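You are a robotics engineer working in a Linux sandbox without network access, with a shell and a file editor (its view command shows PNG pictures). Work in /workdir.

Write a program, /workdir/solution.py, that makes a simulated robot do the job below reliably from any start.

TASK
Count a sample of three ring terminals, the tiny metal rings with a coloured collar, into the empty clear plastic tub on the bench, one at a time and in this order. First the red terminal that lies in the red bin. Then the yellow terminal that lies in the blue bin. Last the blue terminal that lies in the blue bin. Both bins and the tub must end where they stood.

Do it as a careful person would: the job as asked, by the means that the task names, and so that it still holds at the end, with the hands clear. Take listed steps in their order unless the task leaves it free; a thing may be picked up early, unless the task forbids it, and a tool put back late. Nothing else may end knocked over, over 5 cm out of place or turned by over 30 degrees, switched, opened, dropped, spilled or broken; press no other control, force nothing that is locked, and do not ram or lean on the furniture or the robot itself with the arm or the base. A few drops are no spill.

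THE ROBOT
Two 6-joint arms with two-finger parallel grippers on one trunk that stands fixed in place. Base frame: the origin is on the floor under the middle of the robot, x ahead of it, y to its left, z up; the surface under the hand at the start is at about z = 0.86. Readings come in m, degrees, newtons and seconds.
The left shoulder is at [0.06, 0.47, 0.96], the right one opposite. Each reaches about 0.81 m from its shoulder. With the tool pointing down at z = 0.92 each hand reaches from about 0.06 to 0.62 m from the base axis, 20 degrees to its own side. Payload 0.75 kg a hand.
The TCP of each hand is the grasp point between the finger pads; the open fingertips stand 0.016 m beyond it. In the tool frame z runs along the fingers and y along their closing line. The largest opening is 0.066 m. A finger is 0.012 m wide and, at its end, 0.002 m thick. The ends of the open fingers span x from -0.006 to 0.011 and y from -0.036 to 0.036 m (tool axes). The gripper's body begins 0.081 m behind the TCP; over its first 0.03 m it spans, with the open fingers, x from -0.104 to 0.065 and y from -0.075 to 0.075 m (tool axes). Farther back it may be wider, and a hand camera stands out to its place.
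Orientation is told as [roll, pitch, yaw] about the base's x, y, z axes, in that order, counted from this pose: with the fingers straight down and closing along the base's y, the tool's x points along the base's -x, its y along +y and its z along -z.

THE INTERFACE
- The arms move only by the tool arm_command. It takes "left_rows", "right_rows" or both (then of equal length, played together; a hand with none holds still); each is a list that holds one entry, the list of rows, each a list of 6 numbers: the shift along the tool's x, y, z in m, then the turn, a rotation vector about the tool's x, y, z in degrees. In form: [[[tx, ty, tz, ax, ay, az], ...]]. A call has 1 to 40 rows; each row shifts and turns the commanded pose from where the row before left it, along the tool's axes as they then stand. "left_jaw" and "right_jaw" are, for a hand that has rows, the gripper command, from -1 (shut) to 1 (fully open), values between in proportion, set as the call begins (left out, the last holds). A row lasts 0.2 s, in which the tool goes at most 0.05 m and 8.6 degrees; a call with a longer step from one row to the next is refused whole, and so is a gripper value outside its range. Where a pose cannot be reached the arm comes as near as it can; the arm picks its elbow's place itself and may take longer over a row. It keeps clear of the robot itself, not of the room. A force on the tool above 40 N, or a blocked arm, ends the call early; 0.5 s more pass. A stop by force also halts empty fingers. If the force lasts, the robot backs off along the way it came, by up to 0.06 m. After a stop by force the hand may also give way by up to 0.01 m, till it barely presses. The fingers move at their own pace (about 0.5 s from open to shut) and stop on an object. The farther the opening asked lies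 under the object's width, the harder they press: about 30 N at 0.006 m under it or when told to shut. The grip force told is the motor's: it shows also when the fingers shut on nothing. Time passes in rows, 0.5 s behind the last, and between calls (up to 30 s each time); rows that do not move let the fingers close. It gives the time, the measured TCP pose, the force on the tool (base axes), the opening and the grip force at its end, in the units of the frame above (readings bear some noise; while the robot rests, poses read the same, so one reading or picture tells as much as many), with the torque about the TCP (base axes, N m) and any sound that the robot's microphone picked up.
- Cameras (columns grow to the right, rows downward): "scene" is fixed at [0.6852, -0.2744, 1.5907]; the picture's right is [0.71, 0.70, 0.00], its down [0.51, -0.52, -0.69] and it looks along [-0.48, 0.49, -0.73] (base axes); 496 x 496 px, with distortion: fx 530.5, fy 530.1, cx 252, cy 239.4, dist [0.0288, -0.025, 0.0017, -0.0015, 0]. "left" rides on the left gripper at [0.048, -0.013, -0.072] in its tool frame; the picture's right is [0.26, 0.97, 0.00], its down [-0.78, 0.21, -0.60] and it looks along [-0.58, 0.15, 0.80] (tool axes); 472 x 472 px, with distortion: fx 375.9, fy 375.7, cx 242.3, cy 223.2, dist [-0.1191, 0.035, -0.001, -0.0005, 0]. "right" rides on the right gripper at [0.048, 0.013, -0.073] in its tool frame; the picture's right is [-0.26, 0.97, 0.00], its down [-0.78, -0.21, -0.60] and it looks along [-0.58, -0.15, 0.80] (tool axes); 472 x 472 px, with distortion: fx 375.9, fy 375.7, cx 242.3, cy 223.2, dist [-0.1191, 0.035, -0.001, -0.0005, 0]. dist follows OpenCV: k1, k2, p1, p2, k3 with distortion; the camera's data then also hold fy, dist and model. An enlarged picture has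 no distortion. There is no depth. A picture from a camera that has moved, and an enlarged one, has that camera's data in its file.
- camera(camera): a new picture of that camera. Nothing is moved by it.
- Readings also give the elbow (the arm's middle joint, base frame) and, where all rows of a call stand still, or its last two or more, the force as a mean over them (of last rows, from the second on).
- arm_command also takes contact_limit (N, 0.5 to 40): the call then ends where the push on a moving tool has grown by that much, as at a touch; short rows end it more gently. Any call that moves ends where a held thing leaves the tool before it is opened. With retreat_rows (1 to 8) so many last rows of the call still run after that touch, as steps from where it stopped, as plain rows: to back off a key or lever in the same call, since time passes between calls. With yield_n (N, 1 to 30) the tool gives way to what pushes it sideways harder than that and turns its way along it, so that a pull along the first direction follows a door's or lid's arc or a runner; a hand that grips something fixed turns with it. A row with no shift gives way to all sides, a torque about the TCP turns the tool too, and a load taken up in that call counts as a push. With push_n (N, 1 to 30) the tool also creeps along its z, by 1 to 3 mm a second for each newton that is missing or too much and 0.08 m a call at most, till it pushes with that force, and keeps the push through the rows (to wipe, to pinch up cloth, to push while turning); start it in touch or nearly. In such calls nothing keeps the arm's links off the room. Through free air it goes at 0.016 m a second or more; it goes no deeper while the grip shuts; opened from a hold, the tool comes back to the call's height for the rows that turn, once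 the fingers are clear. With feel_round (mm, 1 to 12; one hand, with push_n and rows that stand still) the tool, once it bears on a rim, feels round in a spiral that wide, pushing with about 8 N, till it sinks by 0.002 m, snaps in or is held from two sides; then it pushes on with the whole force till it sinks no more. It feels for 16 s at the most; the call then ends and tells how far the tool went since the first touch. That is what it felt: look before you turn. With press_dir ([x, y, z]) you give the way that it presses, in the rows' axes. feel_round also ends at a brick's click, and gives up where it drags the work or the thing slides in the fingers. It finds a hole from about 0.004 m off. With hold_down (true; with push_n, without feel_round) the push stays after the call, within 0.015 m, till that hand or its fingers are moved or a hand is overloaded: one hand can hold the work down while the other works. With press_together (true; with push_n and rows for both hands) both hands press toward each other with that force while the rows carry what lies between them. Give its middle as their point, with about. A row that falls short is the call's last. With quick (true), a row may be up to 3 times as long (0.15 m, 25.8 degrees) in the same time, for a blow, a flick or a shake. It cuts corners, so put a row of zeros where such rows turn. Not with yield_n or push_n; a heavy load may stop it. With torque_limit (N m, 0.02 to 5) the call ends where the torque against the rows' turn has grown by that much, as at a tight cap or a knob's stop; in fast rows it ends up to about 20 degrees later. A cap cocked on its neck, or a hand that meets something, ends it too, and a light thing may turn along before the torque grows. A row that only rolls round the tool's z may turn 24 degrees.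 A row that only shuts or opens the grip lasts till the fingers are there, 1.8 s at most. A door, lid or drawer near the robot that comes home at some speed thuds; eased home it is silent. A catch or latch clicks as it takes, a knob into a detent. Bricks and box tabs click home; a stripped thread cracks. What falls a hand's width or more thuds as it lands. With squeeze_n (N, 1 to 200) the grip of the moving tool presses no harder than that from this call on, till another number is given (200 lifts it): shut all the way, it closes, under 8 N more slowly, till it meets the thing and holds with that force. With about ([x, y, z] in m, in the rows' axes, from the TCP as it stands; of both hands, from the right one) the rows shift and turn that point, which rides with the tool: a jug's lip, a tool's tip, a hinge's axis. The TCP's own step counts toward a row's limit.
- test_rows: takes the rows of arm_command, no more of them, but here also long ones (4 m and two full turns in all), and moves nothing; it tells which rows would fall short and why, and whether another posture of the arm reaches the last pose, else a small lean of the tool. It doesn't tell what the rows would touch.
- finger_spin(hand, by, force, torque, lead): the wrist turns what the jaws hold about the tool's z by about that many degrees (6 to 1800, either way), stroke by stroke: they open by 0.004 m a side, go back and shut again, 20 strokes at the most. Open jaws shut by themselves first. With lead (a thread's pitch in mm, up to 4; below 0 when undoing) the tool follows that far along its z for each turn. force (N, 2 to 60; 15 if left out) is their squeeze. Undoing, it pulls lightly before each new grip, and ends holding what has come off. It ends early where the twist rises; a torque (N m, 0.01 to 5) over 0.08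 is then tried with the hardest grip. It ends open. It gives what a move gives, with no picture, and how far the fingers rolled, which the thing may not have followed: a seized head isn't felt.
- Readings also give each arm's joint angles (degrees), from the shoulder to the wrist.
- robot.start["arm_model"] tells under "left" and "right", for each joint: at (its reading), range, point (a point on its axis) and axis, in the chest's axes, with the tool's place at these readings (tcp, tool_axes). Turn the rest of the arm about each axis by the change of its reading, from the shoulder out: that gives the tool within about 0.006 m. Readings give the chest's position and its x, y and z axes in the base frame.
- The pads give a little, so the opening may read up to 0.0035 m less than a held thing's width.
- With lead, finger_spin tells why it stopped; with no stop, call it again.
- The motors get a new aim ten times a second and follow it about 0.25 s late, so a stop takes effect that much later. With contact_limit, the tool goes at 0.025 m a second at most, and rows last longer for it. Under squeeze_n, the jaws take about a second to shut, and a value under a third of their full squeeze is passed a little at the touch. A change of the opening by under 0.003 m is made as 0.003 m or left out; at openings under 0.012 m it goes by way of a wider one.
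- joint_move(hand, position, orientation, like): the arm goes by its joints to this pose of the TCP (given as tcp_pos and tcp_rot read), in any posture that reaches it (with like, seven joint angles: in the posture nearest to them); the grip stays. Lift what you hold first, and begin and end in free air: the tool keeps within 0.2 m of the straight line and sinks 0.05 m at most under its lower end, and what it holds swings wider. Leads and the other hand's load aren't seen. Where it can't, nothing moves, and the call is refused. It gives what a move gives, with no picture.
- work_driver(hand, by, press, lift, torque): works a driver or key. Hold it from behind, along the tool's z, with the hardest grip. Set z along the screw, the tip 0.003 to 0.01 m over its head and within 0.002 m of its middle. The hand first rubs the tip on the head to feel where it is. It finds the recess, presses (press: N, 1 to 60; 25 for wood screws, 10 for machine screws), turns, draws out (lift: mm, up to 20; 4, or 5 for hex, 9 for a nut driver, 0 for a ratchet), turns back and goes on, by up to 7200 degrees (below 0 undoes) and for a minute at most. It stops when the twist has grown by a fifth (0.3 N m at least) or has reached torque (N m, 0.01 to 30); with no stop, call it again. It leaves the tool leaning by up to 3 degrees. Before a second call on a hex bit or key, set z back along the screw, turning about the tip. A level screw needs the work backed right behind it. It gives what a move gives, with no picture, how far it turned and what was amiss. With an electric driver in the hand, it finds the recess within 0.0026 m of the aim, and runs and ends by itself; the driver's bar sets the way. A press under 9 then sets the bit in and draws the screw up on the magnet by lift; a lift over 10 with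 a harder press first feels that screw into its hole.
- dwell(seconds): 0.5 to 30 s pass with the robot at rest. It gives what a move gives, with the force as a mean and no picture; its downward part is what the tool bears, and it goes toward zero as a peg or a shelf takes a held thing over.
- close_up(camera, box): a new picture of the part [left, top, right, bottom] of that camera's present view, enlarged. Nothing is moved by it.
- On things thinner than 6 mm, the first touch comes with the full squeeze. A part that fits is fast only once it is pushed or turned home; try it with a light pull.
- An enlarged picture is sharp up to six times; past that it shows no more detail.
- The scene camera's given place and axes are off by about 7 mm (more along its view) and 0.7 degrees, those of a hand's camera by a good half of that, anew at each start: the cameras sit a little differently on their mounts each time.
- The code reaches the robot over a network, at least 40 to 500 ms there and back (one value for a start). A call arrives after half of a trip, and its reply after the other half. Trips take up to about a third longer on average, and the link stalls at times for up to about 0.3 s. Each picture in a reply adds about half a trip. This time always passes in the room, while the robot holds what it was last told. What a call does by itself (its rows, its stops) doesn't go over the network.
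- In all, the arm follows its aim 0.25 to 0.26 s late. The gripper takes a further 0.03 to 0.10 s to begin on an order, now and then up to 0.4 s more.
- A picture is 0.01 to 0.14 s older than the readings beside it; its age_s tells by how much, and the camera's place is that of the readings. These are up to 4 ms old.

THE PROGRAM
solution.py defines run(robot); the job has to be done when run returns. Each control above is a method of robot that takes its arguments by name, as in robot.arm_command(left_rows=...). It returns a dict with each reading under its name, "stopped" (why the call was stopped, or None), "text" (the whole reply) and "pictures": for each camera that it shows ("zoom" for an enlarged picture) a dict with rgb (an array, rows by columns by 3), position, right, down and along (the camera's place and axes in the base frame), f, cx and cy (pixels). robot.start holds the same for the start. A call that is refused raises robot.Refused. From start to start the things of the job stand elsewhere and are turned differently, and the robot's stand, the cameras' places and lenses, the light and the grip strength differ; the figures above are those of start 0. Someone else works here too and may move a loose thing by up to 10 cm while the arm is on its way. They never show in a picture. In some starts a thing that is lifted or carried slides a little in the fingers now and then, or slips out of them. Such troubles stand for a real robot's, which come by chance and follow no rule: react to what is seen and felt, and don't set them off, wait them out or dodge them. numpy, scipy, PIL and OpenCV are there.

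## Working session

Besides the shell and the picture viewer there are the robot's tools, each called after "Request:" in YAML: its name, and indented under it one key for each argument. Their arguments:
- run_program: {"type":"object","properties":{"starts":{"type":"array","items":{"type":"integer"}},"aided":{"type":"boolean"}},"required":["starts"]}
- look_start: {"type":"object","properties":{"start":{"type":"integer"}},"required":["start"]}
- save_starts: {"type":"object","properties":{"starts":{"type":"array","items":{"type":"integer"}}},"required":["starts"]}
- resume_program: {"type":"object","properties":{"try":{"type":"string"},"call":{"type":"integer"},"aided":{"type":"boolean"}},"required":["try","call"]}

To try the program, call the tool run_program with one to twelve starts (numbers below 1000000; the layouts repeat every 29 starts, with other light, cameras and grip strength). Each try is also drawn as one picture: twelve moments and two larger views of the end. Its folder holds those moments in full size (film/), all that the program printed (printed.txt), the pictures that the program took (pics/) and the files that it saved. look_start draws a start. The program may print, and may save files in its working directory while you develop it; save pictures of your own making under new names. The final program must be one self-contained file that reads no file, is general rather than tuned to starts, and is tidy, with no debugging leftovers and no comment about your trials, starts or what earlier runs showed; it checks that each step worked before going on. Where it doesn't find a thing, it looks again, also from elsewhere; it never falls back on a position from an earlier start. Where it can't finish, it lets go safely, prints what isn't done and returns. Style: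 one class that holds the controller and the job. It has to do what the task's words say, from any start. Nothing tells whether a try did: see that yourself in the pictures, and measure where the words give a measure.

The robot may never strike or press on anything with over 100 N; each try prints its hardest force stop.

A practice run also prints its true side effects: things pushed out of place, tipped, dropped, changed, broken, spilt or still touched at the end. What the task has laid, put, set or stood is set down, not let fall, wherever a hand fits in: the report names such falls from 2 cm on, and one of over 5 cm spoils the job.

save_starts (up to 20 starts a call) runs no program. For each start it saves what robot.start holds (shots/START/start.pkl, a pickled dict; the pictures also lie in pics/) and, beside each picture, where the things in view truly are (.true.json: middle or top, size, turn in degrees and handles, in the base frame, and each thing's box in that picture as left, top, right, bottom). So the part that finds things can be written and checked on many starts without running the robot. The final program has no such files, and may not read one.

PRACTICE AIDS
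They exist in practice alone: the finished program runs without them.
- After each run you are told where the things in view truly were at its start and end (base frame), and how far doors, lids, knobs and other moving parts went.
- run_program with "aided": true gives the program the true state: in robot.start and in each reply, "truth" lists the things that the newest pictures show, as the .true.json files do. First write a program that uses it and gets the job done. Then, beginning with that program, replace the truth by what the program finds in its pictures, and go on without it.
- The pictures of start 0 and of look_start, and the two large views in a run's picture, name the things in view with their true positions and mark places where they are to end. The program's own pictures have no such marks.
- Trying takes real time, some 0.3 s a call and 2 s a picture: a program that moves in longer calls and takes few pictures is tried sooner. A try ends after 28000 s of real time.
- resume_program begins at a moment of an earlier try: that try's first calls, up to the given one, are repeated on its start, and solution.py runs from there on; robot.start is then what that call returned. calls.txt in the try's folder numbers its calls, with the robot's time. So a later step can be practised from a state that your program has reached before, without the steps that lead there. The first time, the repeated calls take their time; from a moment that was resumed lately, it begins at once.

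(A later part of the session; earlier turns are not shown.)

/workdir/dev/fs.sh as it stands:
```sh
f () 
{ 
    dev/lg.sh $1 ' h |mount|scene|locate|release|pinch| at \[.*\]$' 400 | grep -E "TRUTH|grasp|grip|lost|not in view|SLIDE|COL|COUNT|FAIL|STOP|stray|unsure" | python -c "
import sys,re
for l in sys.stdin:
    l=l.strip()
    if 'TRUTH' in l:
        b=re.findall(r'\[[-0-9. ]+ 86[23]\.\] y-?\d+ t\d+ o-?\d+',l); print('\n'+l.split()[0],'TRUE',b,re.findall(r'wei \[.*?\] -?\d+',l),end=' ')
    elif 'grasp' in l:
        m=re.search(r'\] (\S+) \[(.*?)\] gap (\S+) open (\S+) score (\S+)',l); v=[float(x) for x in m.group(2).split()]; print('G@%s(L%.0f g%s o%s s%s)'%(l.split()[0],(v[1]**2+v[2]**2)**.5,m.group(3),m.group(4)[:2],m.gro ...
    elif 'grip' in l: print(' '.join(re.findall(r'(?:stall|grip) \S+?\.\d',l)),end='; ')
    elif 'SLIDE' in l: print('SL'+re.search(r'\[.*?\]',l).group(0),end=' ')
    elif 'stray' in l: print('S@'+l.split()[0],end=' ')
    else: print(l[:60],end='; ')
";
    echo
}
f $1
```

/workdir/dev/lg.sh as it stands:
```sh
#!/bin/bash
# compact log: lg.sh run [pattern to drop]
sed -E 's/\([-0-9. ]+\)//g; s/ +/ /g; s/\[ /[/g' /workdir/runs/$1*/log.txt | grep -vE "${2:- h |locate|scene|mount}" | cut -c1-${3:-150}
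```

View /workdir/m.png

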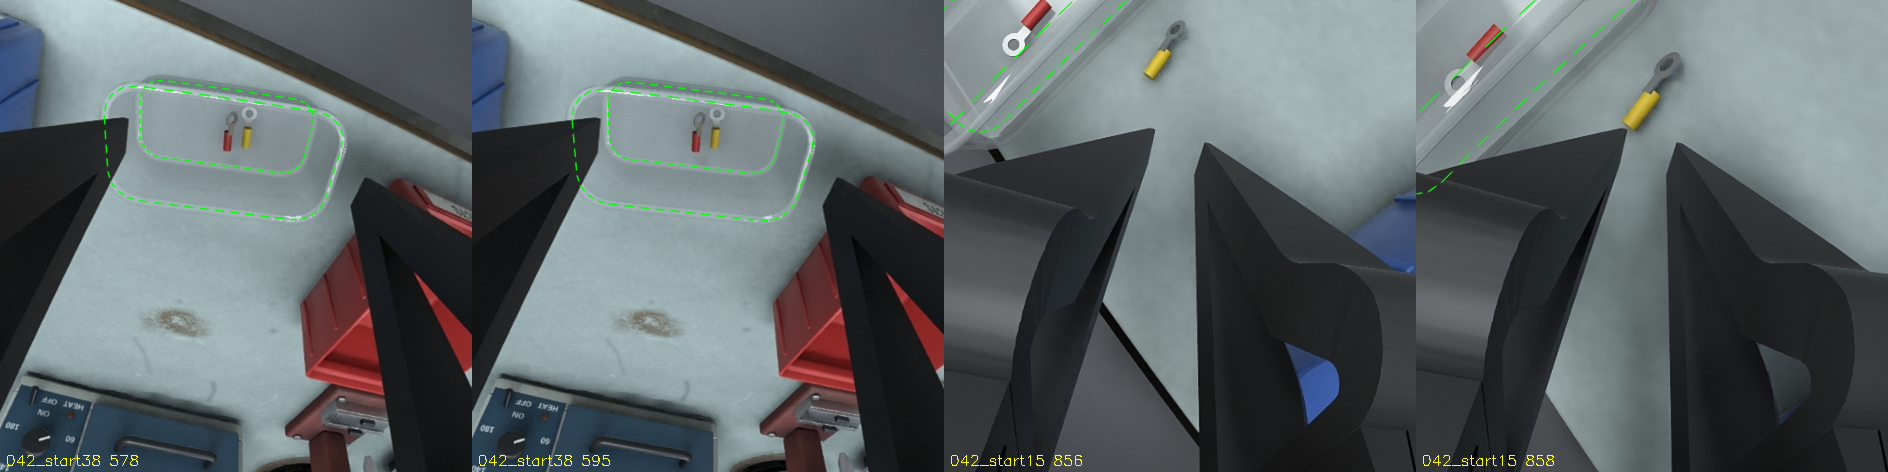

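```bash
cd /workdir; dev/fs.sh 040_xx 2>/dev/null >/dev/null; sed -i 's#/workdir/runs/$1\*/log.txt#/workdir/runs/$1/log.txt#' dev/lg.sh; for r in 47 15 2; do dev/fs.sh 042_start$r | cut -c1-420; done; grep -E "^(7[0-9][0-9]|8[0-2][0-9]) (TRUTH|scan|DROP)" runs/042_start47/log.txt | cut -c1-150
```

```text
22 COLOUR red; G@25(L0 g12.5 o18 s9.8) grip 6.1; 
63 TRUE ['[426. 54. 863.] y-180 t0 o24'] ['wei [360. 28.] -107'] S@96 SL[-21. 19.8 0. ] SL[-3.3 -3.1 -0. ] G@132(L6 g7.5 o27 s0.2) grip 15.6; 
173 TRUE ['[429. 74. 863.] y61 t0 o46'] ['wei [342. 52.] -106'] S@183 G@189(L3 g9.7 o18 s9.3) grip 6.0; 245 COUNTED red [2.2 -4.5 4. ]; SL[17.7 -22.2 0. ] SL[-0.8 1.2 -0. ] 272 COLOUR yellow; G@280(L0 g12.5 o18 s9.7) grip 6.3; 
316 TRUE ['[397. -63. 863.] y-147 t0 o36'] ['wei [361. 29.] -105'] S@337 SL[-19.1 51.7 -0. ] SL[1.3 -0.9 -0. ] G@391(L21 g9.5 o18 s6.1) stall 14.8 grip 6.0; 
447 TRUE ['[398. -76. 863.] y-94 t135 o102'] ['wei [340. 80.] -105'] S@458 G@466(L36 g2.7 o13 s-17.4) grip 6.1; 502 STOP [-4.2 -10.5 -0.7] [413.3 -81.4 872.9] stopped in ro; S@732 G@743(L30 g8.0 o27 s-3.9) grip 0.0; 772 STOP [13.7 -17.9 3.5] [411.4 -90.8 865.8] stopped in row; 1050 unsure red [332.6 132.9 860. ] 3 UNSURE HID; 1260 FAILED found no yellow terminal that can be taken; SL[15.7 -50.5 -0. ] SL[-2.6 0.8 0. ]
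1341 TRUE ['[378. -55. 863.] y20 t0 o20'] ['wei [364. 32.] -101'] 1357 unsure blue [388.4 -65.5 860. ] 15 UNSURE; S@1378 SL[-16. 48.7 -0. ] SL[0. 1. -0.] G@1442(L15 g11.8 o18 s7.7) grip 6.1; 
1487 TRUE ['[381. -79. 863.] y16 t135 o95'] ['wei [347. 81.] -100'] S@1509 G@1517(L21 g8.9 o18 s4.5) 1536 not in view at 110.0; grip 6.1; 1576 COUNTED blue [-19. -13.1 4. ]; SL[15.2 -46.4 0. ] SL[-1.3 -0.4 0. ] 
22 COLOUR red; G@25(L0 g12.5 o18 s9.7) grip 6.1; 
65 TRUE ['[244. 223. 863.] y-26 t135 o49'] ['wei [280. 148.] -168'] S@74 SL[3.2 -49. -0. ] SL[-2.2 -5. -0. ] G@106(L33 g7.5 o18 s1.6) grip 6.7; 
155 TRUE ['[409. 233. 863.] y155 t0 o111'] ['wei [290. 104.] -169'] S@530 G@541(L12 g3.3 o27 s-7.4) grip 15.8; 615 COUNTED red [0.6 -2. 4. ]; SL[-12.5 41.7 0. ] SL[1.4 -2.6 0. ] 644 COLOUR yellow; G@652(L0 g12.5 o18 s9.5) grip 6.2; 
693 TRUE ['[354. -18. 863.] y-1 t0 o146'] ['wei [276. 148.] -169'] S@716 G@732(L21 g9.7 o18 s6.6) grip 6.1; 
780 TRUE ['[293. 84. 863.] y111 t135 o34'] ['wei [276. 148.] -169'] S@793 SL[-33. -10.6 -0. ] SL[-4.4 1. -0. ] G@835(L36 g2.8 o13 s-17.8) 861 STOP [0.2 4.5 0.4] [288.7 69.5 894.7] stopped in row 1 (; S@876 G@885(L30 g3.8 o13 s-18.2) 911 STOP [-4.1 13.5 -3. ] [284.3 73.3 893.5] stopped in row ; grip 0.6; S@931 G@940(L36 g2.8 o13 s-21.2) 966 STOP [2.7 -12.7 2.7] [282.5 69.3 891.8] stopped in row 1; S@980 G@988(L30 g4.0
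1619 TRUE ['[293. 84. 863.] y111 t135 o33', '[212. 65. 863.] y41 t0 o45'] ['wei [276. 147.] -170'] S@1632 G@1640(L6 g9.6 o18 s3.5) grip 6.1; 
1693 TRUE ['[293. 84. 863.] y111 t135 o33', '[349. 3. 863.] y-111 t0 o122'] ['wei [276. 147.] -170'] S@1706 SL[-21.4 -31.9 -0. ] SL[-0.1 -3.3 -0. ] 1758 unsure yellow [293.9 83.9 860. ] 12 UNSURE; G@1758(L39 g4.0 o27 s-7.7) grip 0.2; S@1816 1828 unsure yellow [290.9 83.9 860. ] 10 UNSURE; G@1828(L27 g10.0 o27 s-0.6) grip 15.8; 1899 COUNTED blue [-17.3 -8.7 4. ]; SL[21.2 28.9 -0. ] SL[0.9 -0.1 -0. ] 
28 COLOUR red; G@37(L0 g12.5 o18 s9.7) grip 6.0; 
78 TRUE ['[355. 123. 863.] y18 t135 o57'] ['wei [331. 0.] -90'] S@91 G@96(L0 g11.8 o18 s8.6) 114 lost sight at 20.0; S@135 G@141(L18 g10.0 o18 s7.4) grip 6.4; 
189 TRUE ['[390. 56. 863.] y40 t135 o28'] ['wei [331. 0.] -90'] S@213 SL[-20. 30.3 -0. ] SL[2. -0.8 -0. ] G@250(L9 g9.2 o18 s7.1) grip 6.2; 313 COUNTED red [1.6 4.2 4. ]; SL[22. -30.8 0. ] SL[3.1 -4.8 -0. ] 339 COLOUR yellow; G@348(L0 g12.5 o18 s9.7) grip 6.0; 
393 TRUE ['[389. -46. 863.] y-27 t0 o31'] ['wei [328. 2.] -93'] S@416 SL[-9.3 63.3 0. ] SL[2.8 -0.1 0. ] G@468(L27 g18.9 o18 s5.8) grip 6.0; 
511 TRUE ['[384. 110. 863.] y-27 t135 o31'] ['wei [317. 64.] -95'] S@534 G@544(L21 g5.4 o27 s-4.2) 562 not in view at 110.0; grip 15.6; 614 COUNTED yellow [18.1 5.9 4. ]; SL[12.9 -63.7 -0. ] SL[1.9 -1.5 -0. ] 644 COLOUR blue; G@654(L0 g12.5 o18 s9.6) grip 6.0; 
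699 TRUE ['[384. -45. 863.] y-86 t0 o29'] ['wei [326. 2.] -94'] S@709 G@722(L6 g-3.2 o18 s-24.4) grip 6.0; 
786 TRUE ['[438. -75. 863.] y-121 t135 o102'] ['wei [317. 5.] -101'] S@798 SL[1.3 20. 0. ] SL[2.2 1.5 0. ] G@849(L39 g7.0 o18 s-4.3) grip 6.4; 920 COUNTED blue [-19.6 1.2 4. ]; SL[1.3 -18.5 -0. ] SL[1.1 -3.8 -0. ] 
703 scan r [ 420. -360.]
709 scan r [ 260. -360.]
719 scan l [300.2  37. ] red [350.  81. 863.] 164 r0 q65 o-25
724 scan l [375.  20.] yellow [402. -78. 860.] 168 r0 q37 o102 red [352.  88. 863.] 164 r0 q31 o-25
743 scan l [402.1 -78.5] yellow [406. -81. 860.] 169 r0 q45 o99
783 scan l [406.  -81.2]
796 scan r [ 361.  -121.2]
807 scan r [361.  -41.2]
814 scan r [436.  -56.2] blue [346. -87. 860.] 1 r0 q33? o102
822 scan r [ 436.  -106.2]
828 scan r [466.  -81.2]
```

```bash
cd /workdir/dev; ls; cat build.sh; wc -l control.py vision.py; cat control.py
```

```text
a1.py
a2.py
a3.py
a4.py
a5.py
a6.py
base.py
build.sh
cal_bin.py
cal_f2.py
cal_finger.py
cal_term.py
cal_tub.py
control.py
control_027.py
control_036.py
control_v1.py
core.py
ds.pkl
ds.py
dv.py
fs.sh
good_018.py
lg.sh
log.txt
p1.py
p10.py
p11.py
p12.py
p13.py
p14.py
p15.py
p16.py
p17.py
p18.py
p19.py
p2.py
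p20.py
p21.py
p3.py
p4.py
p5.py
p6.py
p7.py
p8.py
p9.py
sol.py
st.sh
t2.py
t3.py
t4.py
t_bin.py
t_d2.py
t_dbg.py
t_h.py
t_m.py
t_map.py
t_plan.py
t_plan2.py
t_reg.py
t_roll.py
t_sc2.py
t_sc3.py
t_scene.py
t_shut.py
t_shut2.py
t_term.py
t_tub.py
t_v.py
tt.pkl
tv.py
util.py
vision.py
vision_027.py
vision_036.py
viz.py
#!/bin/bash
cd /workdir/dev
if [ "$1" = final ]; then cat vision.py control.py | grep -v '#DBG' | cat -s > /tmp/x.py; cat vision.py control.py | grep -v '#DBG' > ../solution.py
else cat vision.py control.py $1 > ../solution.py; fi
cp ../solution.py sol.py; python -c "import sol"
  622 control.py
  422 vision.py
 1044 total


# ---------------------------------------------------------------------------------- room for the hand
# A pose is [x, y, z, yaw, lean about x, lean about y] of the middle between the fingertips.

BIN_NAMES = ("blue bin", "red bin")
SHAPES = {"blue bin": BINS["blue"], "red bin": BINS["red"], "tub": TUB}
# Half length and half width of the inner and the outer face, at the foot and at the rim.
BIN_WALLS = SimpleNamespace(inner=np.array([[85, 67], [86, 71]]) * MM, outer=np.array([[93, 72], [97, 77]]) * MM,
                            offset=-2.5 * MM, corner=3 * MM, height=90 * MM, front=52 * MM)
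TUB_WALLS = SimpleNamespace(inner=np.array([[67, 32], [76, 40]]) * MM, outer=np.array([[69, 34], [81, 45]]) * MM,
                            offset=0, corner=19 * MM, height=61 * MM, front=61 * MM)
WALLS = {"red bin": BIN_WALLS, "blue bin": BIN_WALLS, "tub": TUB_WALLS}
BIN_CORNERS = np.array(list(itertools.product((-94, 94), (-74, 74), (0, 90)))) * MM
TUB_RIM = np.array([[78, 0, 61], [78, 25, 61], [60, 42, 61], [0, 42, 61], [-60, 42, 61], [-78, 25, 61], [-78, 0, 61],
                    [-78, -25, 61], [-60, -42, 61], [0, -42, 61], [60, -42, 61], [78, -25, 61]]) * MM
TERMINAL_CORNERS = np.array([[-8, -3, 0], [-8, 3, 0], [23, -5, 0], [23, 5, 0]]) * MM
WRIST = 0.216                               # the wrist lies so far behind the tips,
ARM, REACH = 0.606, 0.58                    # and so far from the shoulder at full stretch, and at most in use
ROLL = 165 * DEG                            # the wrist's last joint turns so far either way
BACKS = np.arange(10, 100, 10) * MM
LEANS = np.array([[0, 0]] + [size * DEG * heading(way * DEG)[:2]
                             for size in range(3, 40, 3) for way in range(0, 360, 15)])


def tool_axes(pose):
    return turn([*pose[4:], 0]) @ turn(pose[3] * UP) @ TOOL_DOWN


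def backed_off(pose, distance):
    return np.r_[pose[:3] - distance * tool_axes(pose)[:, 2], pose[3:]]


def finger_points(opening, side):
    """The corners of one finger's sections, tool frame."""
    return np.array([[[x, side * (opening / 2 + y), z] for x in (x0, x1) for y in (y0, y1)]
                     for z, x0, x1, y0, y1 in FINGER])


def hand_points(hand, opening):
    """Points along the hand's lower edges, their way in and the camera's line of sight, from the tips in tool axes."""
    points = []
    for side in (1, -1):
        sections = finger_points(opening, side)[:, 1::2]
        points += [np.linspace(a, b, 3, endpoint=False).reshape(-1, 3) for a, b in zip(sections, sections[1:])]
    camera = -13 * hand.side
    for x0, x1, y0, y1, z in np.array([[-19, 19, -76, 76, -75], [43, 65, camera - 12, camera + 12, -70],
                                       [-106, -35, -26, 26, -99]]) * MM:
        points += [np.linspace([x, y0, z], [x, y1, z], int((y1 - y0) / 0.02) + 2) for x in (x0, x1)]
        points.append(np.array([[x, y, z - back] for x in (x0, x1) for y in (y0, y1) for back in BACKS]))
    points.append(np.linspace(TIP, np.array([48, camera, -72]) * MM, 8))
    return np.concatenate(points) - TIP


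def overhang(name, thing, points, inside):
    """How far points lie outside a container's inner face, or, where inside is false, its outer face."""
    walls, local = WALLS[name], to_local(thing, points)
    foot, rim = walls.inner if inside else walls.outer
    half = foot + np.clip(local[..., 2:] / walls.height, 0, 1) * (rim - foot)
    beyond = np.abs(local[..., :2] - [walls.offset, 0]) - half + walls.corner
    return np.linalg.norm(np.maximum(beyond, 0), axis=-1) + np.minimum(beyond.max(-1), 0) - walls.corner


def clearance(name, thing, points, inside):
    """The least gap between a container's walls and each set of points that works inside or outside it.

    Heights are surer than sideways places, so a gap over the rim counts for more.
    """
    walls, local = WALLS[name], to_local(thing, points)
    low = (local[..., 0] < -0.07) & (np.abs(local[..., 1]) < 0.055)
    above = local[..., 2] - np.where(low, walls.front, walls.height)
    return np.maximum(2.5 * above, overhang(name, thing, points, inside) * (-1 if inside else 1)).min(-1)


def stretch(hand, tips, axes):
    return np.linalg.norm(tips - WRIST * axes[:, 2] @ hand.twist - hand.shoulder, axis=-1)


def roll(hand, pose):
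    """The turn of the wrist's last joint that a pose asks for."""
    axes = hand.twist.T @ tool_axes(pose)
    arm = pose[:3] - WRIST * axes[:, 2] - hand.shoulder
    forearm = turn(np.arccos(min(np.linalg.norm(arm) / ARM, 1)) * unit(np.cross(UP, arm))) @ arm
    return np.arctan2(*-(forearm @ axes)[1::-1])


def aim(hand, target, sight=np.zeros(3)):
    """The pose in which target's point lies at sight from the tips, leaning outward as far as reach demands."""
    outward = np.cross(unit((target[:3] - hand.shoulder) * [1, 1, 0]), UP)[:2]
    for extra in np.arange(0, 45) * DEG:
        pose = np.r_[target[:4], target[4:] + extra * outward]
        pose[:3] -= tool_axes(pose) @ sight
        if stretch(hand, pose[:3], tool_axes(pose)) < REACH:
            break
    return pose


# ---------------------------------------------------------------------------------- the job

JOB = (("red", "red bin"), ("yellow", "blue bin"), ("blue", "blue bin"))
CARRY_Z = BENCH_Z + 0.125
APPROACH = 0.125                            # the straight way in, along the fingers
SQUEEZE = 7                                 # newtons
ASTRIDE = 28 * MM                           # the opening that goes over the tub's wall
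PLAY = 7 * MM                               # by which the fingers open to let go

OPEN_SIGHT = np.array([-0.07, 0, 0.19])     # where the camera sees best with open fingers, from the tips
SHUT_SIGHT = np.array([-0.025, 0, 0.135])   # and with shut ones
# Shifts of the aim and turns of the hand, by which a camera sees into every corner of a bin and behind the tub.
GLANCES = [(np.array([x, y, 0]) * MM, yaw * DEG) for x, y, yaw in (
    (0, 0, 0), (-45, -40, -100), (-45, 40, 100), (30, 25, 40), (30, -25, -40), (60, 0, -100), (60, 0, 100), (-10, 0, 0))]
BENCH_SPOTS = [np.array([x, y, BENCH_Z]) for x in (0.26, 0.42) for y in np.arange(-0.36, 0.5, 0.14)]

# Ways to grip a collar: the hand's turns from the terminal's heading and the places for the tips in the terminal's
# frame (the best first), the collar's width that way, the opening, and the cost of choosing it.
ACROSS = (np.array([0, 10, -10, 20, -20]) * DEG, np.outer([2.5, 5, 0, -2.5, -5], [MM, 0, 0]), 6.2 * MM)
ALONG = (np.array([90, 95, 85]) * DEG, np.zeros((1, 3)), 15.7 * MM)
Grip = namedtuple("Grip", "turns spots width opening cost")
GRIPS = (Grip(*ACROSS, 18 * MM, 0), Grip(*ACROSS, 13 * MM, 3), Grip(*ALONG, 27 * MM, 5), Grip(*ALONG, 22 * MM, 8))


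class TerminalCounter:
    """Moves the arms, looks through the cameras and counts the terminals into the tub."""

    def __init__(self, robot):
        self.robot, self.state = robot, robot.start
        self.hands = [SimpleNamespace(
            name=name, side=side, shoulder=np.array(robot.start["chest position"]) + [0.06, 0.47 * side, 0],
            twist=np.eye(3), mount=SimpleNamespace(shift=np.zeros(3), skew=np.eye(3), quality=0),
            gauged=False, parked=False, source=None)
            for name, side in (("left", 1), ("right", -1))]
        self.things = {}                    # the bins and the tub, as last seen
        self.counted = {}                   # the terminals in the tub, by colour, in the tub's frame
        self.tub_home = None                # where the tub stood, once it has been slid aside
        self.misses = []                    # container, spot and the hand's yaw of each grasp that came to nothing
        self.dump, self.truths, self.logfile = [], [], open('log.txt', 'w')  #DBG

    def log(self, *words, end="\n"):  #DBG
        print("%.0f" % self.state["t"], *(np.round(w, 1) if isinstance(w, (float, np.ndarray, np.floating)) else w for w in words), end=end, file=self.logfile, flush=True)  #DBG

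    # ------------------------------------------------------------------------------ moving

    def read_axes(self, hand):
        return Rotation.from_euler("xyz", self.state[hand.name + "_tcp_rot"], degrees=True).as_matrix() @ TOOL_DOWN

    def pose(self, hand):
        """The hand's pose as read, with its axes put right by the twist that its camera has shown."""
        read = self.read_axes(hand)
        axes = hand.twist @ read
        sine = np.cross(-UP, axes[:, 2])
        lean = unit(sine) * np.arctan2(np.linalg.norm(sine), -axes[2, 2])
        level = turn(-lean) @ axes @ TOOL_DOWN
        return np.r_[self.state[hand.name + "_tcp_pos"] + read @ TIP, np.arctan2(level[1, 0], level[0, 0]), lean[:2]]

    def opening(self, hand):
        return self.state[hand.name + "_gripper_width"]

    def holding(self, hand):
        return 3 * MM < self.opening(hand) < 20 * MM and self.state[hand.name + "_finger_force"] > SQUEEZE / 2

    def send(self, hand, rows, opening=None):
        orders = {hand.name + "_rows": [np.asarray(rows, float).tolist()]}
        if opening is not None:
            orders[hand.name + "_jaw"] = 2 * opening / FULL_OPENING - 1
        self.state, hand.parked = self.robot.arm_command(squeeze_n=SQUEEZE, **orders), False
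        if self.state["stopped"] or "reach" in self.state["text"]: self.log("STOP", np.array(self.state[hand.name + "_force"]), self.pose(hand)[:3] / MM, (self.state["stopped"] or "")[:90], "" if self.state["stopped"] else self.state["text"][:150].replace("\n", " "))  #DBG
        return not self.state["stopped"]

    def grip(self, hand, opening):
        self.send(hand, np.zeros((3, 6)), opening)

    def nudge(self, hand, shift):
        self.send(hand, [[*shift @ self.read_axes(hand), 0, 0, 0]])

    def move(self, hand, goal):
        """Moves by the difference between goal and the pose as read; false if the move was cut short."""
        start = self.pose(hand)
        way = goal - start
        way[3] = wrap(way[3])
        way[3] += 2 * np.pi * round((roll(hand, goal) - roll(hand, start) - way[3]) / (2 * np.pi))
        count = int(max(np.linalg.norm(way[:3]) / 0.025, np.linalg.norm(way[3:]) / (6 * DEG))) + 1
        poses = start + np.linspace(0, 1, count + 1)[:, None] * way
        axes = [hand.twist.T @ tool_axes(pose) for pose in poses]
        centres = [pose[:3] - frame @ TIP for pose, frame in zip(poses, axes)]
        rows = [np.r_[(centres[k + 1] - centres[k]) @ axes[k],
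                      Rotation.from_matrix(axes[k].T @ axes[k + 1]).as_rotvec(degrees=True)] for k in range(count)]
        return all(self.send(hand, rows[k:k + 40]) for k in range(0, count, 40))

    def reach(self, hand, goal, tolerance, sinking=False):
        """Moves again and again, as friction holds the arm back, till it is within tolerance of goal.

        A sinking hand never turns back up, since the arm would then lose its next steps down in the friction.
        """
        goal = aim(hand, goal)
        for _ in range(4):
            pose = self.pose(hand)
            goal[2] = min(goal[2], pose[2]) if sinking else goal[2]
            if np.linalg.norm((goal - pose)[:3]) < tolerance and np.linalg.norm(wrap(goal - pose)[3:]) < 3 * DEG:
                break
            if not self.move(hand, goal):
                return False
        return True

    def rise(self, hand):
        """Draws the hand back along its fingers to carrying height, at first in short steps that keep the line."""
        pose = self.pose(hand)
        for _ in range(8):
            if self.pose(hand)[2] < BENCH_Z + 0.03:
                self.move(hand, backed_off(pose, self.pose(hand)[2] - pose[2]) + np.r_[8 * MM * UP, 0, 0, 0])
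        height = CARRY_Z - pose[2]
        return height < 0.012 or self.reach(hand, backed_off(pose, height / -tool_axes(pose)[2, 2]), 0.012)

    def travel(self, hand, goal):
        """Goes over the rims of the bins to a pose at carrying height or above."""
        return self.rise(hand) and self.reach(hand, np.r_[goal[:2], max(goal[2], CARRY_Z), goal[3:]], 0.012)

    def park(self, hand):
        if not hand.parked:
            self.travel(hand, np.r_[hand.shoulder[:2] + [0.19, 0.04 * hand.side], BENCH_Z + 0.21, 0, 0, 0])
            hand.parked = True

    def lower(self, hand, goal):
        """Creeps down to goal; true if the tips have come to bear on something before it."""
        held_back, friction = 0, max(self.state[hand.name + "_force"][2], 5)
        for _ in range(30):
            miss = goal - self.pose(hand)[:3]
            if miss[2] > -0.5 * MM:
                break
            step = np.clip(miss * [0.5, 0.5, 1] if held_back < MM else miss * UP, -2 * MM, 2 * MM)
            self.nudge(hand, step)
            held_back = max(held_back + miss[2] - step[2] + self.pose(hand)[2] - goal[2], 0)
            print("(%.1f %.1f %.1f %.1f %.0f)" % (*(self.pose(hand)[:3] - goal) / MM, held_back / MM, self.state[hand.name + "_force"][2]), end="", file=self.logfile)  #DBG
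            if held_back > 0.022 or (held_back > 2 * MM and self.state[hand.name + "_force"][2] > friction + 4):
                return True
        return False

    # ------------------------------------------------------------------------------ looking

    def hand_view(self, hand, picture):
        """A view from a hand's camera, with its mount and the hand's twist put right and the fingers masked."""
        view, read, centre = make_view(picture), self.read_axes(hand), np.array(self.state[hand.name + "_tcp_pos"])
        if hand.mount.quality < 0.5 and self.opening(hand) > 0.9 * FULL_OPENING and "dist" in picture:
            own = SimpleNamespace(**{**vars(view), "origin": (view.origin - centre) @ read, "axes": read.T @ view.axes})
            hand.mount = max(hand.mount, fit_mount(own, self.opening(hand)), key=lambda mount: mount.quality)
            self.log("mount", hand.name, hand.mount.shift / MM, hand.mount.quality * 100)  #DBG
        view.origin, view.axes = view.origin + read @ hand.mount.shift, read @ hand.mount.skew @ read.T @ view.axes
< truncated lines 332-458 >
...r and the spot in it, which stay the same when the container is shifted."""
        name = self.container_of(place)
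        return name, (to_local(self.things[name], place) if name else place)[:2]

    def container_of(self, place):
        return next((name for name, thing in self.things.items() if overhang(name, thing, place, True) < MM), None)

    # ------------------------------------------------------------------------------ planning

    def plan(self, hand, spots, yaws, opening, load, cost, ample):
        """The best pose that puts the lowest point of the hand and its load at a spot; gaps count up to ample."""
        best = SimpleNamespace(score=-np.inf, gap=-np.inf, pose=np.r_[spots[0], yaws[0], 0, 0])
        points, within = np.r_[hand_points(hand, opening), load], self.container_of(spots.mean(0))
        for lean, yaw in itertools.product(LEANS, yaws):
            pose = np.r_[spots.mean(0), yaw, lean]
            axes = tool_axes(pose)
            turned = points @ axes.T
            tips = spots + COLLAR * UP - (COLLAR + turned[:, 2].min()) * axes[:, 2] / axes[2, 2]
            tips[:, :2] += np.clip(12 * axes[2, 0], -5, 5) * MM * axes[:2, 0]      # a pitched tip grips with its low corner
            score = -cost(yaw, axes) - 0.12 * np.linalg.norm(lean) / DEG
            hopeful = (stretch(hand, tips, axes) < REACH) & (score + ample / MM > best.score)
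            if not hopeful.any():
                continue
            wound = max(abs(roll(hand, backed_off(pose, distance))) for distance in (0, APPROACH))
            if wound > ROLL:
                continue
            tips = tips[hopeful]
            gaps = np.min([clearance(name, thing, tips[:, None] + turned, name == within)
                           - 8 * MM * (thing.seer is not hand and name != within)
                           for name, thing in self.things.items()], 0)
            score = score[hopeful] - 0.5 * wound + np.minimum(gaps, ample) / MM + 2 * np.minimum(gaps / MM - 4, 0)
            k = score.argmax()
            if score[k] > best.score:
                best = SimpleNamespace(score=score[k], gap=gaps[k], pose=np.r_[tips[k], yaw, lean])
        return best

    def plan_grasp(self, hand, terminal):
        """How to grip a collar: square to it, with both tips as low as the walls allow, and not as failed before."""
        def plan_with(grip):
            def cost(yaw, axes):
                raised = abs(axes[2, 1]) * (grip.opening / 2 + FINGER[0, 4]) / MM
                return (grip.cost + 0.5 * np.linalg.norm(grip.spots - grip.spots[0], axis=1) / MM
                        + raised + 1.5 * raised ** 2 + 0.2 * abs(wrap(yaw - terminal.yaw, np.pi / 2)) / DEG
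                        + 5 * sum(abs(wrap(yaw - other)) < 45 * DEG for other in tried))

            yaws = terminal.yaw + np.r_[grip.turns, grip.turns + np.pi]
            plan = self.plan(hand, to_world(terminal, grip.spots), yaws, grip.opening, np.empty((0, 3)), cost, 10 * MM)
            return SimpleNamespace(grip=grip, **vars(plan))

        tried = self.tried(terminal)
        usable = [grip for grip in GRIPS if not (grip.turns[0] and terminal.shape.rolled)]
        return max(map(plan_with, usable), key=lambda plan: plan.score)

    def plan_release(self, hand, load):
        """Where to set the load down: low in the tub, clear of its walls and of what lies in it already."""
        tub = self.things["tub"]
        spots = np.array(list(itertools.product(range(-40, 41, 10), range(-21, 22, 3), (2, 7, 12)))) * MM
        crowding = sum(np.maximum(20 - np.abs(spots[:, 0] - other[0]) / MM, 0) for other in self.counted.values())
        world = to_world(tub, spots + FLOOR * UP)
        distance = np.linalg.norm(world - hand.shoulder, axis=1)
        cost = 0.4 * crowding + 40 * (distance - distance.min()) + 0.25 * spots[:, 2] / MM + 60 * np.abs(spots[:, 0])
        return self.plan(hand, world, tub.yaw + np.array([90, -90]) * DEG, self.opening(hand) + PLAY, load,
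                         lambda yaw, axes: cost, 14 * MM)

    def plan_room(self, terminal):
        """The shift of the tub, between the bins and within both arms' reach, that best frees a terminal beside it."""
        def far(shift):
            return max(0.62, *(np.linalg.norm((tub.place + shift - hand.shoulder)[:2]) for hand in self.hands))

        def merit(shift):
            rim = to_world(tub, TUB_RIM) + shift
            room = overhang("tub", tub, to_world(terminal, TERMINAL_CORNERS) - np.linspace(0, shift, 6)[:, None], False)
            gap = min(overhang(name, self.things[name], rim, False).min() for name in BIN_NAMES)
            swept = room.min() < min(room[0].min() - 3 * MM, 10 * MM)
            if shift.any() and (swept or rim[:, 0].mean() < self.limit() - 0.19 or rim[:, 0].max() > self.limit()):
                return -np.inf
            return min(room[-1].min(), 0.08) - 0.4 * np.linalg.norm(shift) + 2 * min(gap - 0.04, 0) - 2 * far(shift)

        tub = self.things["tub"]
        return max((np.array([x, y, 0]) * MM for x in range(-80, 81, 10) for y in range(-80, 81, 10)), key=merit)

    def plan_hold(self, hand, goal):
        """The pose, astride the middle of a wall, in which a hand best slides the tub to goal; with its cost."""
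        def cost(pose):
            ends, axes = pose[:3] + np.outer([0, 1], goal - tub.place), tool_axes(pose)
            points = ends[:, None] + hand_points(hand, ASTRIDE) @ axes.T
            gap = min(clearance(name, self.things[name], points, False).min() for name in BIN_NAMES)
            return stretch(hand, ends, axes).max() + 0.01 * roll(hand, pose) ** 2 - 10 * min(gap - 15 * MM, 0)

        tub = self.things["tub"]
        poses = [np.r_[to_world(tub, TUB_RIM[3 * k] - 10 * MM * UP), tub.yaw + (k + side) * np.pi / 2, 0, 0]
                 for k in range(4) for side in (1, -1)]
        return min((SimpleNamespace(pose=pose, cost=cost(pose)) for pose in poses), key=lambda plan: plan.cost)

    # ------------------------------------------------------------------------------ steps

    def pick(self, hand, terminal, plan):
        """Goes down on a terminal by sight and grips its collar; gives its corners in the hand, or None."""
        pose = plan.pose
        self.log("grasp", to_local(self.things[self.container_of(terminal.place) or "tub"], pose[:3]) / MM, wrap(pose[3] - terminal.yaw) / DEG, pose[3:] / DEG, "gap", plan.gap / MM, "open", plan.grip.opening / MM, "score", plan.score)  #DBG
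        if plan.gap < -8 * MM or not self.travel(hand, backed_off(pose, APPROACH)):
            return None
        self.grip(hand, plan.grip.opening)
        for distance, trust in np.array([[110, 0], [55, 4], [20, 5]]) * MM:     # only close looks tell the height
            if not self.reach(hand, backed_off(pose, distance), 1.5 * MM + 0.08 * distance, sinking=True):
                return None
            seen = follow(self.look(hand), terminal, 6 * MM + 0.15 * distance, trust)
            if not seen and distance > 0.1 and np.linalg.norm(self.pose(hand)[4:] - pose[4:]) > 5 * DEG:
                self.log("not in view at", distance / MM)  #DBG
                continue                    # at the end of its reach the hand could not face the terminal yet
            if not seen:
                self.log("lost sight at", distance / MM)  #DBG
                return None
            self.log("  h", (self.pose(hand)[2] - pose[2]) / MM, "shift", (seen.place - terminal.place) / MM, wrap(seen.yaw - terminal.yaw) / DEG, "r", seen.shape.rolled / DEG, "q", round(seen.quality * 100), seen.seen)  #DBG
            pose, terminal = pose + np.r_[seen.place - terminal.place, wrap(seen.yaw - terminal.yaw, np.pi), 0, 0], seen
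        self.move(hand, pose + np.r_[10 * MM * UP, 0, 0, 0])
        # Level tips are eased off the floor, or they would drag the bin; leaning ones have to stay down.
        if self.lower(hand, pose[:3] - 6 * MM * UP):
            self.nudge(hand, np.interp(np.linalg.norm(pose[4:]) / DEG, [6, 20], [8, 0]) * MM * UP)
        self.log("  at", (self.pose(hand) - pose)[:3] / MM, wrap(self.pose(hand) - pose)[3:] / DEG, end="")  #DBG
        self.grip(hand, 0)
        for _ in range(3):                  # tips that bear on the floor may stall before they meet the collar
            if self.opening(hand) > plan.grip.width + 1.5 * MM:
                self.log("  stall", self.opening(hand) / MM, end="")  #DBG
                self.nudge(hand, 4 * MM * UP)
                self.grip(hand, 0)
        self.log("  grip", self.opening(hand) / MM)  #DBG
        if not self.holding(hand) or abs(self.opening(hand) - plan.grip.width) > 1.5 * MM:
            self.grip(hand, plan.grip.opening)
            return None
        hand.source = self.pose(hand)
        return (to_world(terminal, TERMINAL_CORNERS) - pose[:3]) @ tool_axes(hand.source)

    def set_down(self, hand, pose):
        """Lowers what the hand holds to a pose and lets go; false if the way down was cut short."""
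        if not self.travel(hand, backed_off(pose, APPROACH)):
            return False
        for distance in np.array([85, 45, 12]) * MM:
            if not self.reach(hand, backed_off(pose, distance), 2 * MM + 0.04 * distance, sinking=True):
                return False
        if self.lower(hand, pose[:3]):
            self.nudge(hand, 8 * MM * UP)
        self.log("  at", (self.pose(hand) - pose)[:3] / MM, wrap(self.pose(hand) - pose)[3:] / DEG)  #DBG
        if self.pose(hand)[2] > pose[2] + 0.02:
            return False
        self.grip(hand, self.opening(hand) + PLAY)
        return True

    def put(self, hand, load):
        """Carries what the hand holds into the tub and sets it down; false if it is lost on the way."""
        for _ in range(4):
            _, view = self.look_at(self.things["tub"].place, hand, self.plan_release(hand, load).pose[3])
            if self.holding(hand) and self.locate(hand, view, "tub"):
                plan = self.plan_release(hand, load)
                self.log("release", to_local(self.things["tub"], plan.pose[:3]) / MM, plan.pose[3:] / DEG, "gap", plan.gap / MM)  #DBG
                if plan.gap > -4 * MM and self.set_down(hand, plan.pose):
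                    return True
            elif self.holding(hand):
                self.survey(["tub"])
            if not self.holding(hand):
                return False
        raise RuntimeError("found no way into the tub")

    def slide_tub(self, goal):
        """Takes the tub by its rim and slides it along the bench to goal, unless it is seen standing there."""
        for _ in range(3):
            hand = min(self.hands, key=lambda each: self.plan_hold(each, goal).cost)
            if not self.locate(*self.look_at(self.things["tub"].place, hand), "tub"):
                self.survey(["tub"])
                continue
            tub, pose = self.things["tub"], self.plan_hold(hand, goal).pose
            shift = (goal - tub.place) * [1, 1, 0]
            self.log("SLIDE", hand.name, shift / MM, "at", to_local(self.things["tub"], pose[:3]) / MM, pose[3] / DEG, "cost", self.plan_hold(hand, goal).cost / MM)  #DBG
            if np.linalg.norm(shift) < 12 * MM:
                return
            self.travel(hand, pose)
            self.grip(hand, ASTRIDE)
            if all(self.reach(hand, backed_off(pose, distance), 3 * MM, sinking=True) for distance in (0.025, 0)):
                self.grip(hand, 0)
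                self.log("  pinch", self.opening(hand) / MM, self.state[hand.name + "_finger_force"], (self.pose(hand) - pose)[:3] / MM, wrap(self.pose(hand) - pose)[3:] / DEG)  #DBG
                if self.opening(hand) > 3 * MM:
                    self.tub_home = tub.place if self.tub_home is None else self.tub_home
                    self.reach(hand, self.pose(hand) + np.r_[shift, 0, 0, 0], 3 * MM)
                    tub.place = tub.place + shift
                self.grip(hand, ASTRIDE)
        raise RuntimeError("could not slide the tub")

    def prepare_stray(self, hand, terminal):
        """For a terminal on the bench: slides the tub aside if need be; gives the hand that then gets at it best."""
        if np.linalg.norm(self.things["tub"].place - terminal.place) < 0.2:
            self.locate(*self.look_at(self.things["tub"].place, hand), "tub")
        scores, shift = [self.plan_grasp(each, terminal).score for each in self.hands], self.plan_room(terminal)
        self.log("stray", np.array(scores), shift / MM)  #DBG
        if (self.tried(terminal) or max(scores) < 0) and np.linalg.norm(shift) > 15 * MM:
            self.slide_tub(self.things["tub"].place + shift)
            scores = [self.plan_grasp(each, terminal).score for each in self.hands]
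        return self.hands[np.argmax(scores)]

    def count(self, colour, home):
        """Brings one terminal from its bin into the tub, till it is seen lying there."""
        near, hand, yaw = self.things[home].place, None, 0
        for _ in range(12):
            hand, terminal = self.find(colour, near, hand, yaw)
            if not terminal.within:
                yaw = self.pose(hand)[3]
                hand, terminal = self.find(colour, terminal.place, self.prepare_stray(hand, terminal), yaw)
            if terminal.within == "tub":
                self.counted[colour] = to_local(self.things["tub"], terminal.place)
                return
            plan = self.plan_grasp(hand, terminal)
            load = self.pick(hand, terminal, plan)
            if load is None:
                self.misses.append((*self.address(terminal.place), plan.pose[3]))
                near, yaw = terminal.place, 0
            elif self.put(hand, load):
                near, yaw = self.things["tub"].place, self.pose(hand)[3]
            else:
                near, yaw = np.r_[self.pose(hand)[:2], BENCH_Z], 0
        raise RuntimeError(f"could not bring the {colour} terminal into the tub")

    def count_all(self):
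        self.survey(SHAPES)
        for colour, home in JOB:
            self.count(colour, home)
            self.tidy()

    def tidy(self):
        """Puts back what a hand still holds, and the tub if it was slid aside."""
        for hand in self.hands:
            if self.holding(hand):
                self.set_down(hand, hand.source)
        if self.tub_home is not None:
            self.slide_tub(self.tub_home)
            self.tub_home = None

    def run(self):
        for stage in (self.count_all, self.tidy):
            try:
                stage()
            except (RuntimeError, self.robot.Refused) as trouble:
                print(f"Not done: {trouble}.")
        for hand in self.hands:
            self.park(hand)
        for colour, _ in JOB:
            print(f"The {colour} terminal is {'in' if colour in self.counted else 'not in'} the tub.")
        import pickle; pickle.dump(self.dump, open("dump.pkl", "wb")); pickle.dump(self.truths, open("truths.pkl", "wb"))  #DBG


def run(robot):
    TerminalCounter(robot).run()
```

```bash
cd /workdir/dev; sed -n 258,392p control.py
```

```text
        return self.hand_view(hand, reply["pictures"][hand.name])

    def look_at(self, spot, hand=None, yaw=0):
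        """Looks down on a spot of the bench with a hand, by default the nearer one; an empty hand opens for it."""
        hand = hand or min(self.hands, key=lambda each: np.linalg.norm(each.shoulder - spot))
        for other in self.hands:
            if other is not hand:
                self.park(other)
        sight = SHUT_SIGHT if self.holding(hand) else OPEN_SIGHT
        target = np.r_[min(spot[0], self.limit() - 0.05), spot[1], BENCH_Z, yaw, 0, 0]
        wound = roll(hand, aim(hand, target, sight))
        target[3] += np.clip(wound, 10 * DEG - ROLL, ROLL - 10 * DEG) - wound
        self.travel(hand, aim(hand, target, sight))
        if not self.holding(hand) and self.opening(hand) < 0.9 * FULL_OPENING:
            self.grip(hand, FULL_OPENING)
        return hand, self.look(hand)

    def locate(self, hand, view, name, span=0.11):
        """Finds a container anew in a hand's view, and with it how the hand is truly turned.

        The faint tub tells little about that, so there the twist that a bin has shown counts for more.
        """
        known = self.things[name]
        doubt = 0.6 * DEG if name == "tub" and hand.gauged else 3 * DEG
        fits = detect(view, SHAPES[name], np.r_[known.place[:2], BENCH_Z], span, 6, 3 * MM, doubt)
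        if not fits or fits[0].score < 10:
            self.log("not located", name, [round(f.score) for f in fits])  #DBG
            return False
        found = fits[0]
        drift = wrap(found.yaw - known.yaw, np.pi)
        moved = abs(drift) > 10 * DEG or np.linalg.norm(found.place - known.place) > 0.04
        swing = turn((0 if moved else -drift) * UP)
        hand.twist, hand.gauged = swing @ turn(found.tilt) @ hand.twist, True
        tilt_view(view, swing @ turn(found.tilt))
        self.things[name] = SimpleNamespace(place=view.pivot + swing @ (found.place - view.pivot),
                                            yaw=known.yaw + (drift if moved else 0), seer=hand)
        self.log("locate", name, hand.name[0], self.things[name].place / MM, "moved", (self.things[name].place - known.place) / MM, "drift", drift / DEG, "twist", Rotation.from_matrix(hand.twist).as_rotvec(degrees=True), "s", round(found.score), found.seen)  #DBG
        return True

    def survey(self, names):
        """Finds containers: where the scene camera suggests or anywhere on the bench, till a hand's camera agrees."""
        for hand in self.hands:
            self.park(hand)
        view = make_view(self.robot.camera(camera="scene")["pictures"]["scene"])
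        for name in names:
            fits = detect(view, SHAPES[name], [self.limit() - 0.2, 0.05, BENCH_Z], [0.15, 0.48], 6, 0.012, 0.7 * DEG)
            guesses = [(at_height(view, as_seen(view, each, np.zeros(3)), BENCH_Z), each.yaw) for each in fits[:2]]
            for place, yaw in guesses + [(spot, 0) for spot in BENCH_SPOTS]:
                self.log("scene", name, place / MM, yaw / DEG, [round(f.score) for f in fits])  #DBG
                self.things[name] = SimpleNamespace(place=place, yaw=yaw, seer=None)
                if self.locate(*self.look_at(place), name):
                    break
            else:
                raise RuntimeError(f"found no {name}")
            blank(view, to_world(self.things[name], BIN_CORNERS))

    def limit(self):
        """How far ahead the work area ends: other things stand behind the bins."""
        return max((thing.place[0] for name, thing in self.things.items() if name != "tub"), default=0.45) + 0.11

    def scan(self, hand, view, spot):
        """The terminals about a spot. Containers at or near it are located anew, and bins beside it are masked."""
        within, located = self.container_of(spot), set()
        distances = {name: overhang(name, thing, spot, False) for name, thing in self.things.items()}
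        for name in [within] if within else sorted(distances, key=distances.get, reverse=True):
            if distances[name] < 0.06 and self.locate(hand, view, name, 0.11 if within else 0.025):
                located.add(name)
        for name, thing in self.things.items():
            if name not in (within, "tub"):
                blank(view, to_world(thing, BIN_CORNERS))
        found = []
        for each in find_terminals(view, np.r_[spot[:2], BENCH_Z + FLOOR], 0.11, 10):
            middle = at_height(view, to_world(each, [9 * MM, 0, 0]), self.things["tub"].place[2] + FLOOR)
            each.within = self.container_of(middle)
            each.place = at_height(view, each.place, self.things[each.within].place[2] + FLOOR if each.within else BENCH_Z)
            # The tub hides nothing, so near its wall only the tub's place in this very view tells inside from outside.
            sure = abs(overhang("tub", self.things["tub"], middle, True)) > (2 if "tub" in located else 15) * MM
            each.note = "%.0f%s%s" % (overhang("tub", self.things["tub"], middle, True) / MM, "" if sure else " UNSURE", "" if self.in_sight(view, each.place) else " HID")  #DBG
            if not sure: self.log("unsure", each.colour, each.place / MM, each.note)  #DBG
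            if sure and each.place[0] < self.limit() and self.in_sight(view, each.place):
                found.append(each)
        self.log("scan", hand.name[0], spot[:2] / MM, *("%s %s %.0f r%.0f q%.0f%s o%s" % (t.colour, np.round(t.place / MM), t.yaw / DEG, t.shape.rolled / DEG, t.quality * 100, "" if t.clear else "?", t.note) for t in found))  #DBG
        return found

    def in_sight(self, view, place):
        """False for a place that lies in a bin's wall or behind it."""
        ray = np.linspace(place, at_height(view, place, BENCH_Z + BIN_WALLS.height), 10)
        return all(clearance(name, self.things[name], ray, name == self.container_of(place)) > 2 * MM
                   for name in BIN_NAMES)

    def find(self, colour, near, hand=None, yaw=0):
        """Looks for a terminal at near, then ever farther off; gives it with the hand that saw it.

        In a bin of its own colour a terminal may be faint, so later looks accept a faint one that is untried.
        """
        within = self.container_of(near)
        near = self.things[within].place if within else near
        places = [thing.place for thing in self.things.values()] + BENCH_SPOTS
        places.sort(key=lambda place: np.linalg.norm(place - near) - 0.1 * (self.container_of(place) is not None))
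        looks = [(near, hand, yaw)] + [(near + shift, None, turned) for shift, turned in GLANCES[1:]]
        looks += [(place + shift, None, turned) for shift, turned in GLANCES[:3] for place in places]
        for count, (spot, hand, yaw) in enumerate(looks):
            hand, view = self.look_at(spot, hand, yaw)
            for each in self.scan(hand, view, spot):
                tries = 4 if each.clear else count > 2 and each.within == colour + " bin"
                if each.colour == colour and len(self.tried(each)) < tries:
                    return hand, each
        raise RuntimeError(f"found no {colour} terminal that can be taken")

    def tried(self, terminal):
        """The hand's yaws in the grasps that have failed at this place."""
        name, place = self.address(terminal.place)
        return [yaw for other, spot, yaw in self.misses if other == name and np.linalg.norm(spot - place) < 10 * MM]

    def address(self, place):
        """A place as its container and the spot in it, which stay the same when the container is shifted."""
        name = self.container_of(place)
        return name, (to_local(self.things[name], place) if name else place)[:2]

    def container_of(self, place):
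        return next((name for name, thing in self.things.items() if overhang(name, thing, place, True) < MM), None)

    # ------------------------------------------------------------------------------ planning

    def plan(self, hand, spots, yaws, opening, load, cost, ample):
        """The best pose that puts the lowest point of the hand and its load at a spot; gaps count up to ample."""
        best = SimpleNamespace(score=-np.inf, gap=-np.inf, pose=np.r_[spots[0], yaws[0], 0, 0])
        points, within = np.r_[hand_points(hand, opening), load], self.container_of(spots.mean(0))
        for lean, yaw in itertools.product(LEANS, yaws):
            pose = np.r_[spots.mean(0), yaw, lean]
            axes = tool_axes(pose)
            turned = points @ axes.T
            tips = spots + COLLAR * UP - (COLLAR + turned[:, 2].min()) * axes[:, 2] / axes[2, 2]
            tips[:, :2] += np.clip(12 * axes[2, 0], -5, 5) * MM * axes[:2, 0]      # a pitched tip grips with its low corner
            score = -cost(yaw, axes) - 0.12 * np.linalg.norm(lean) / DEG
```

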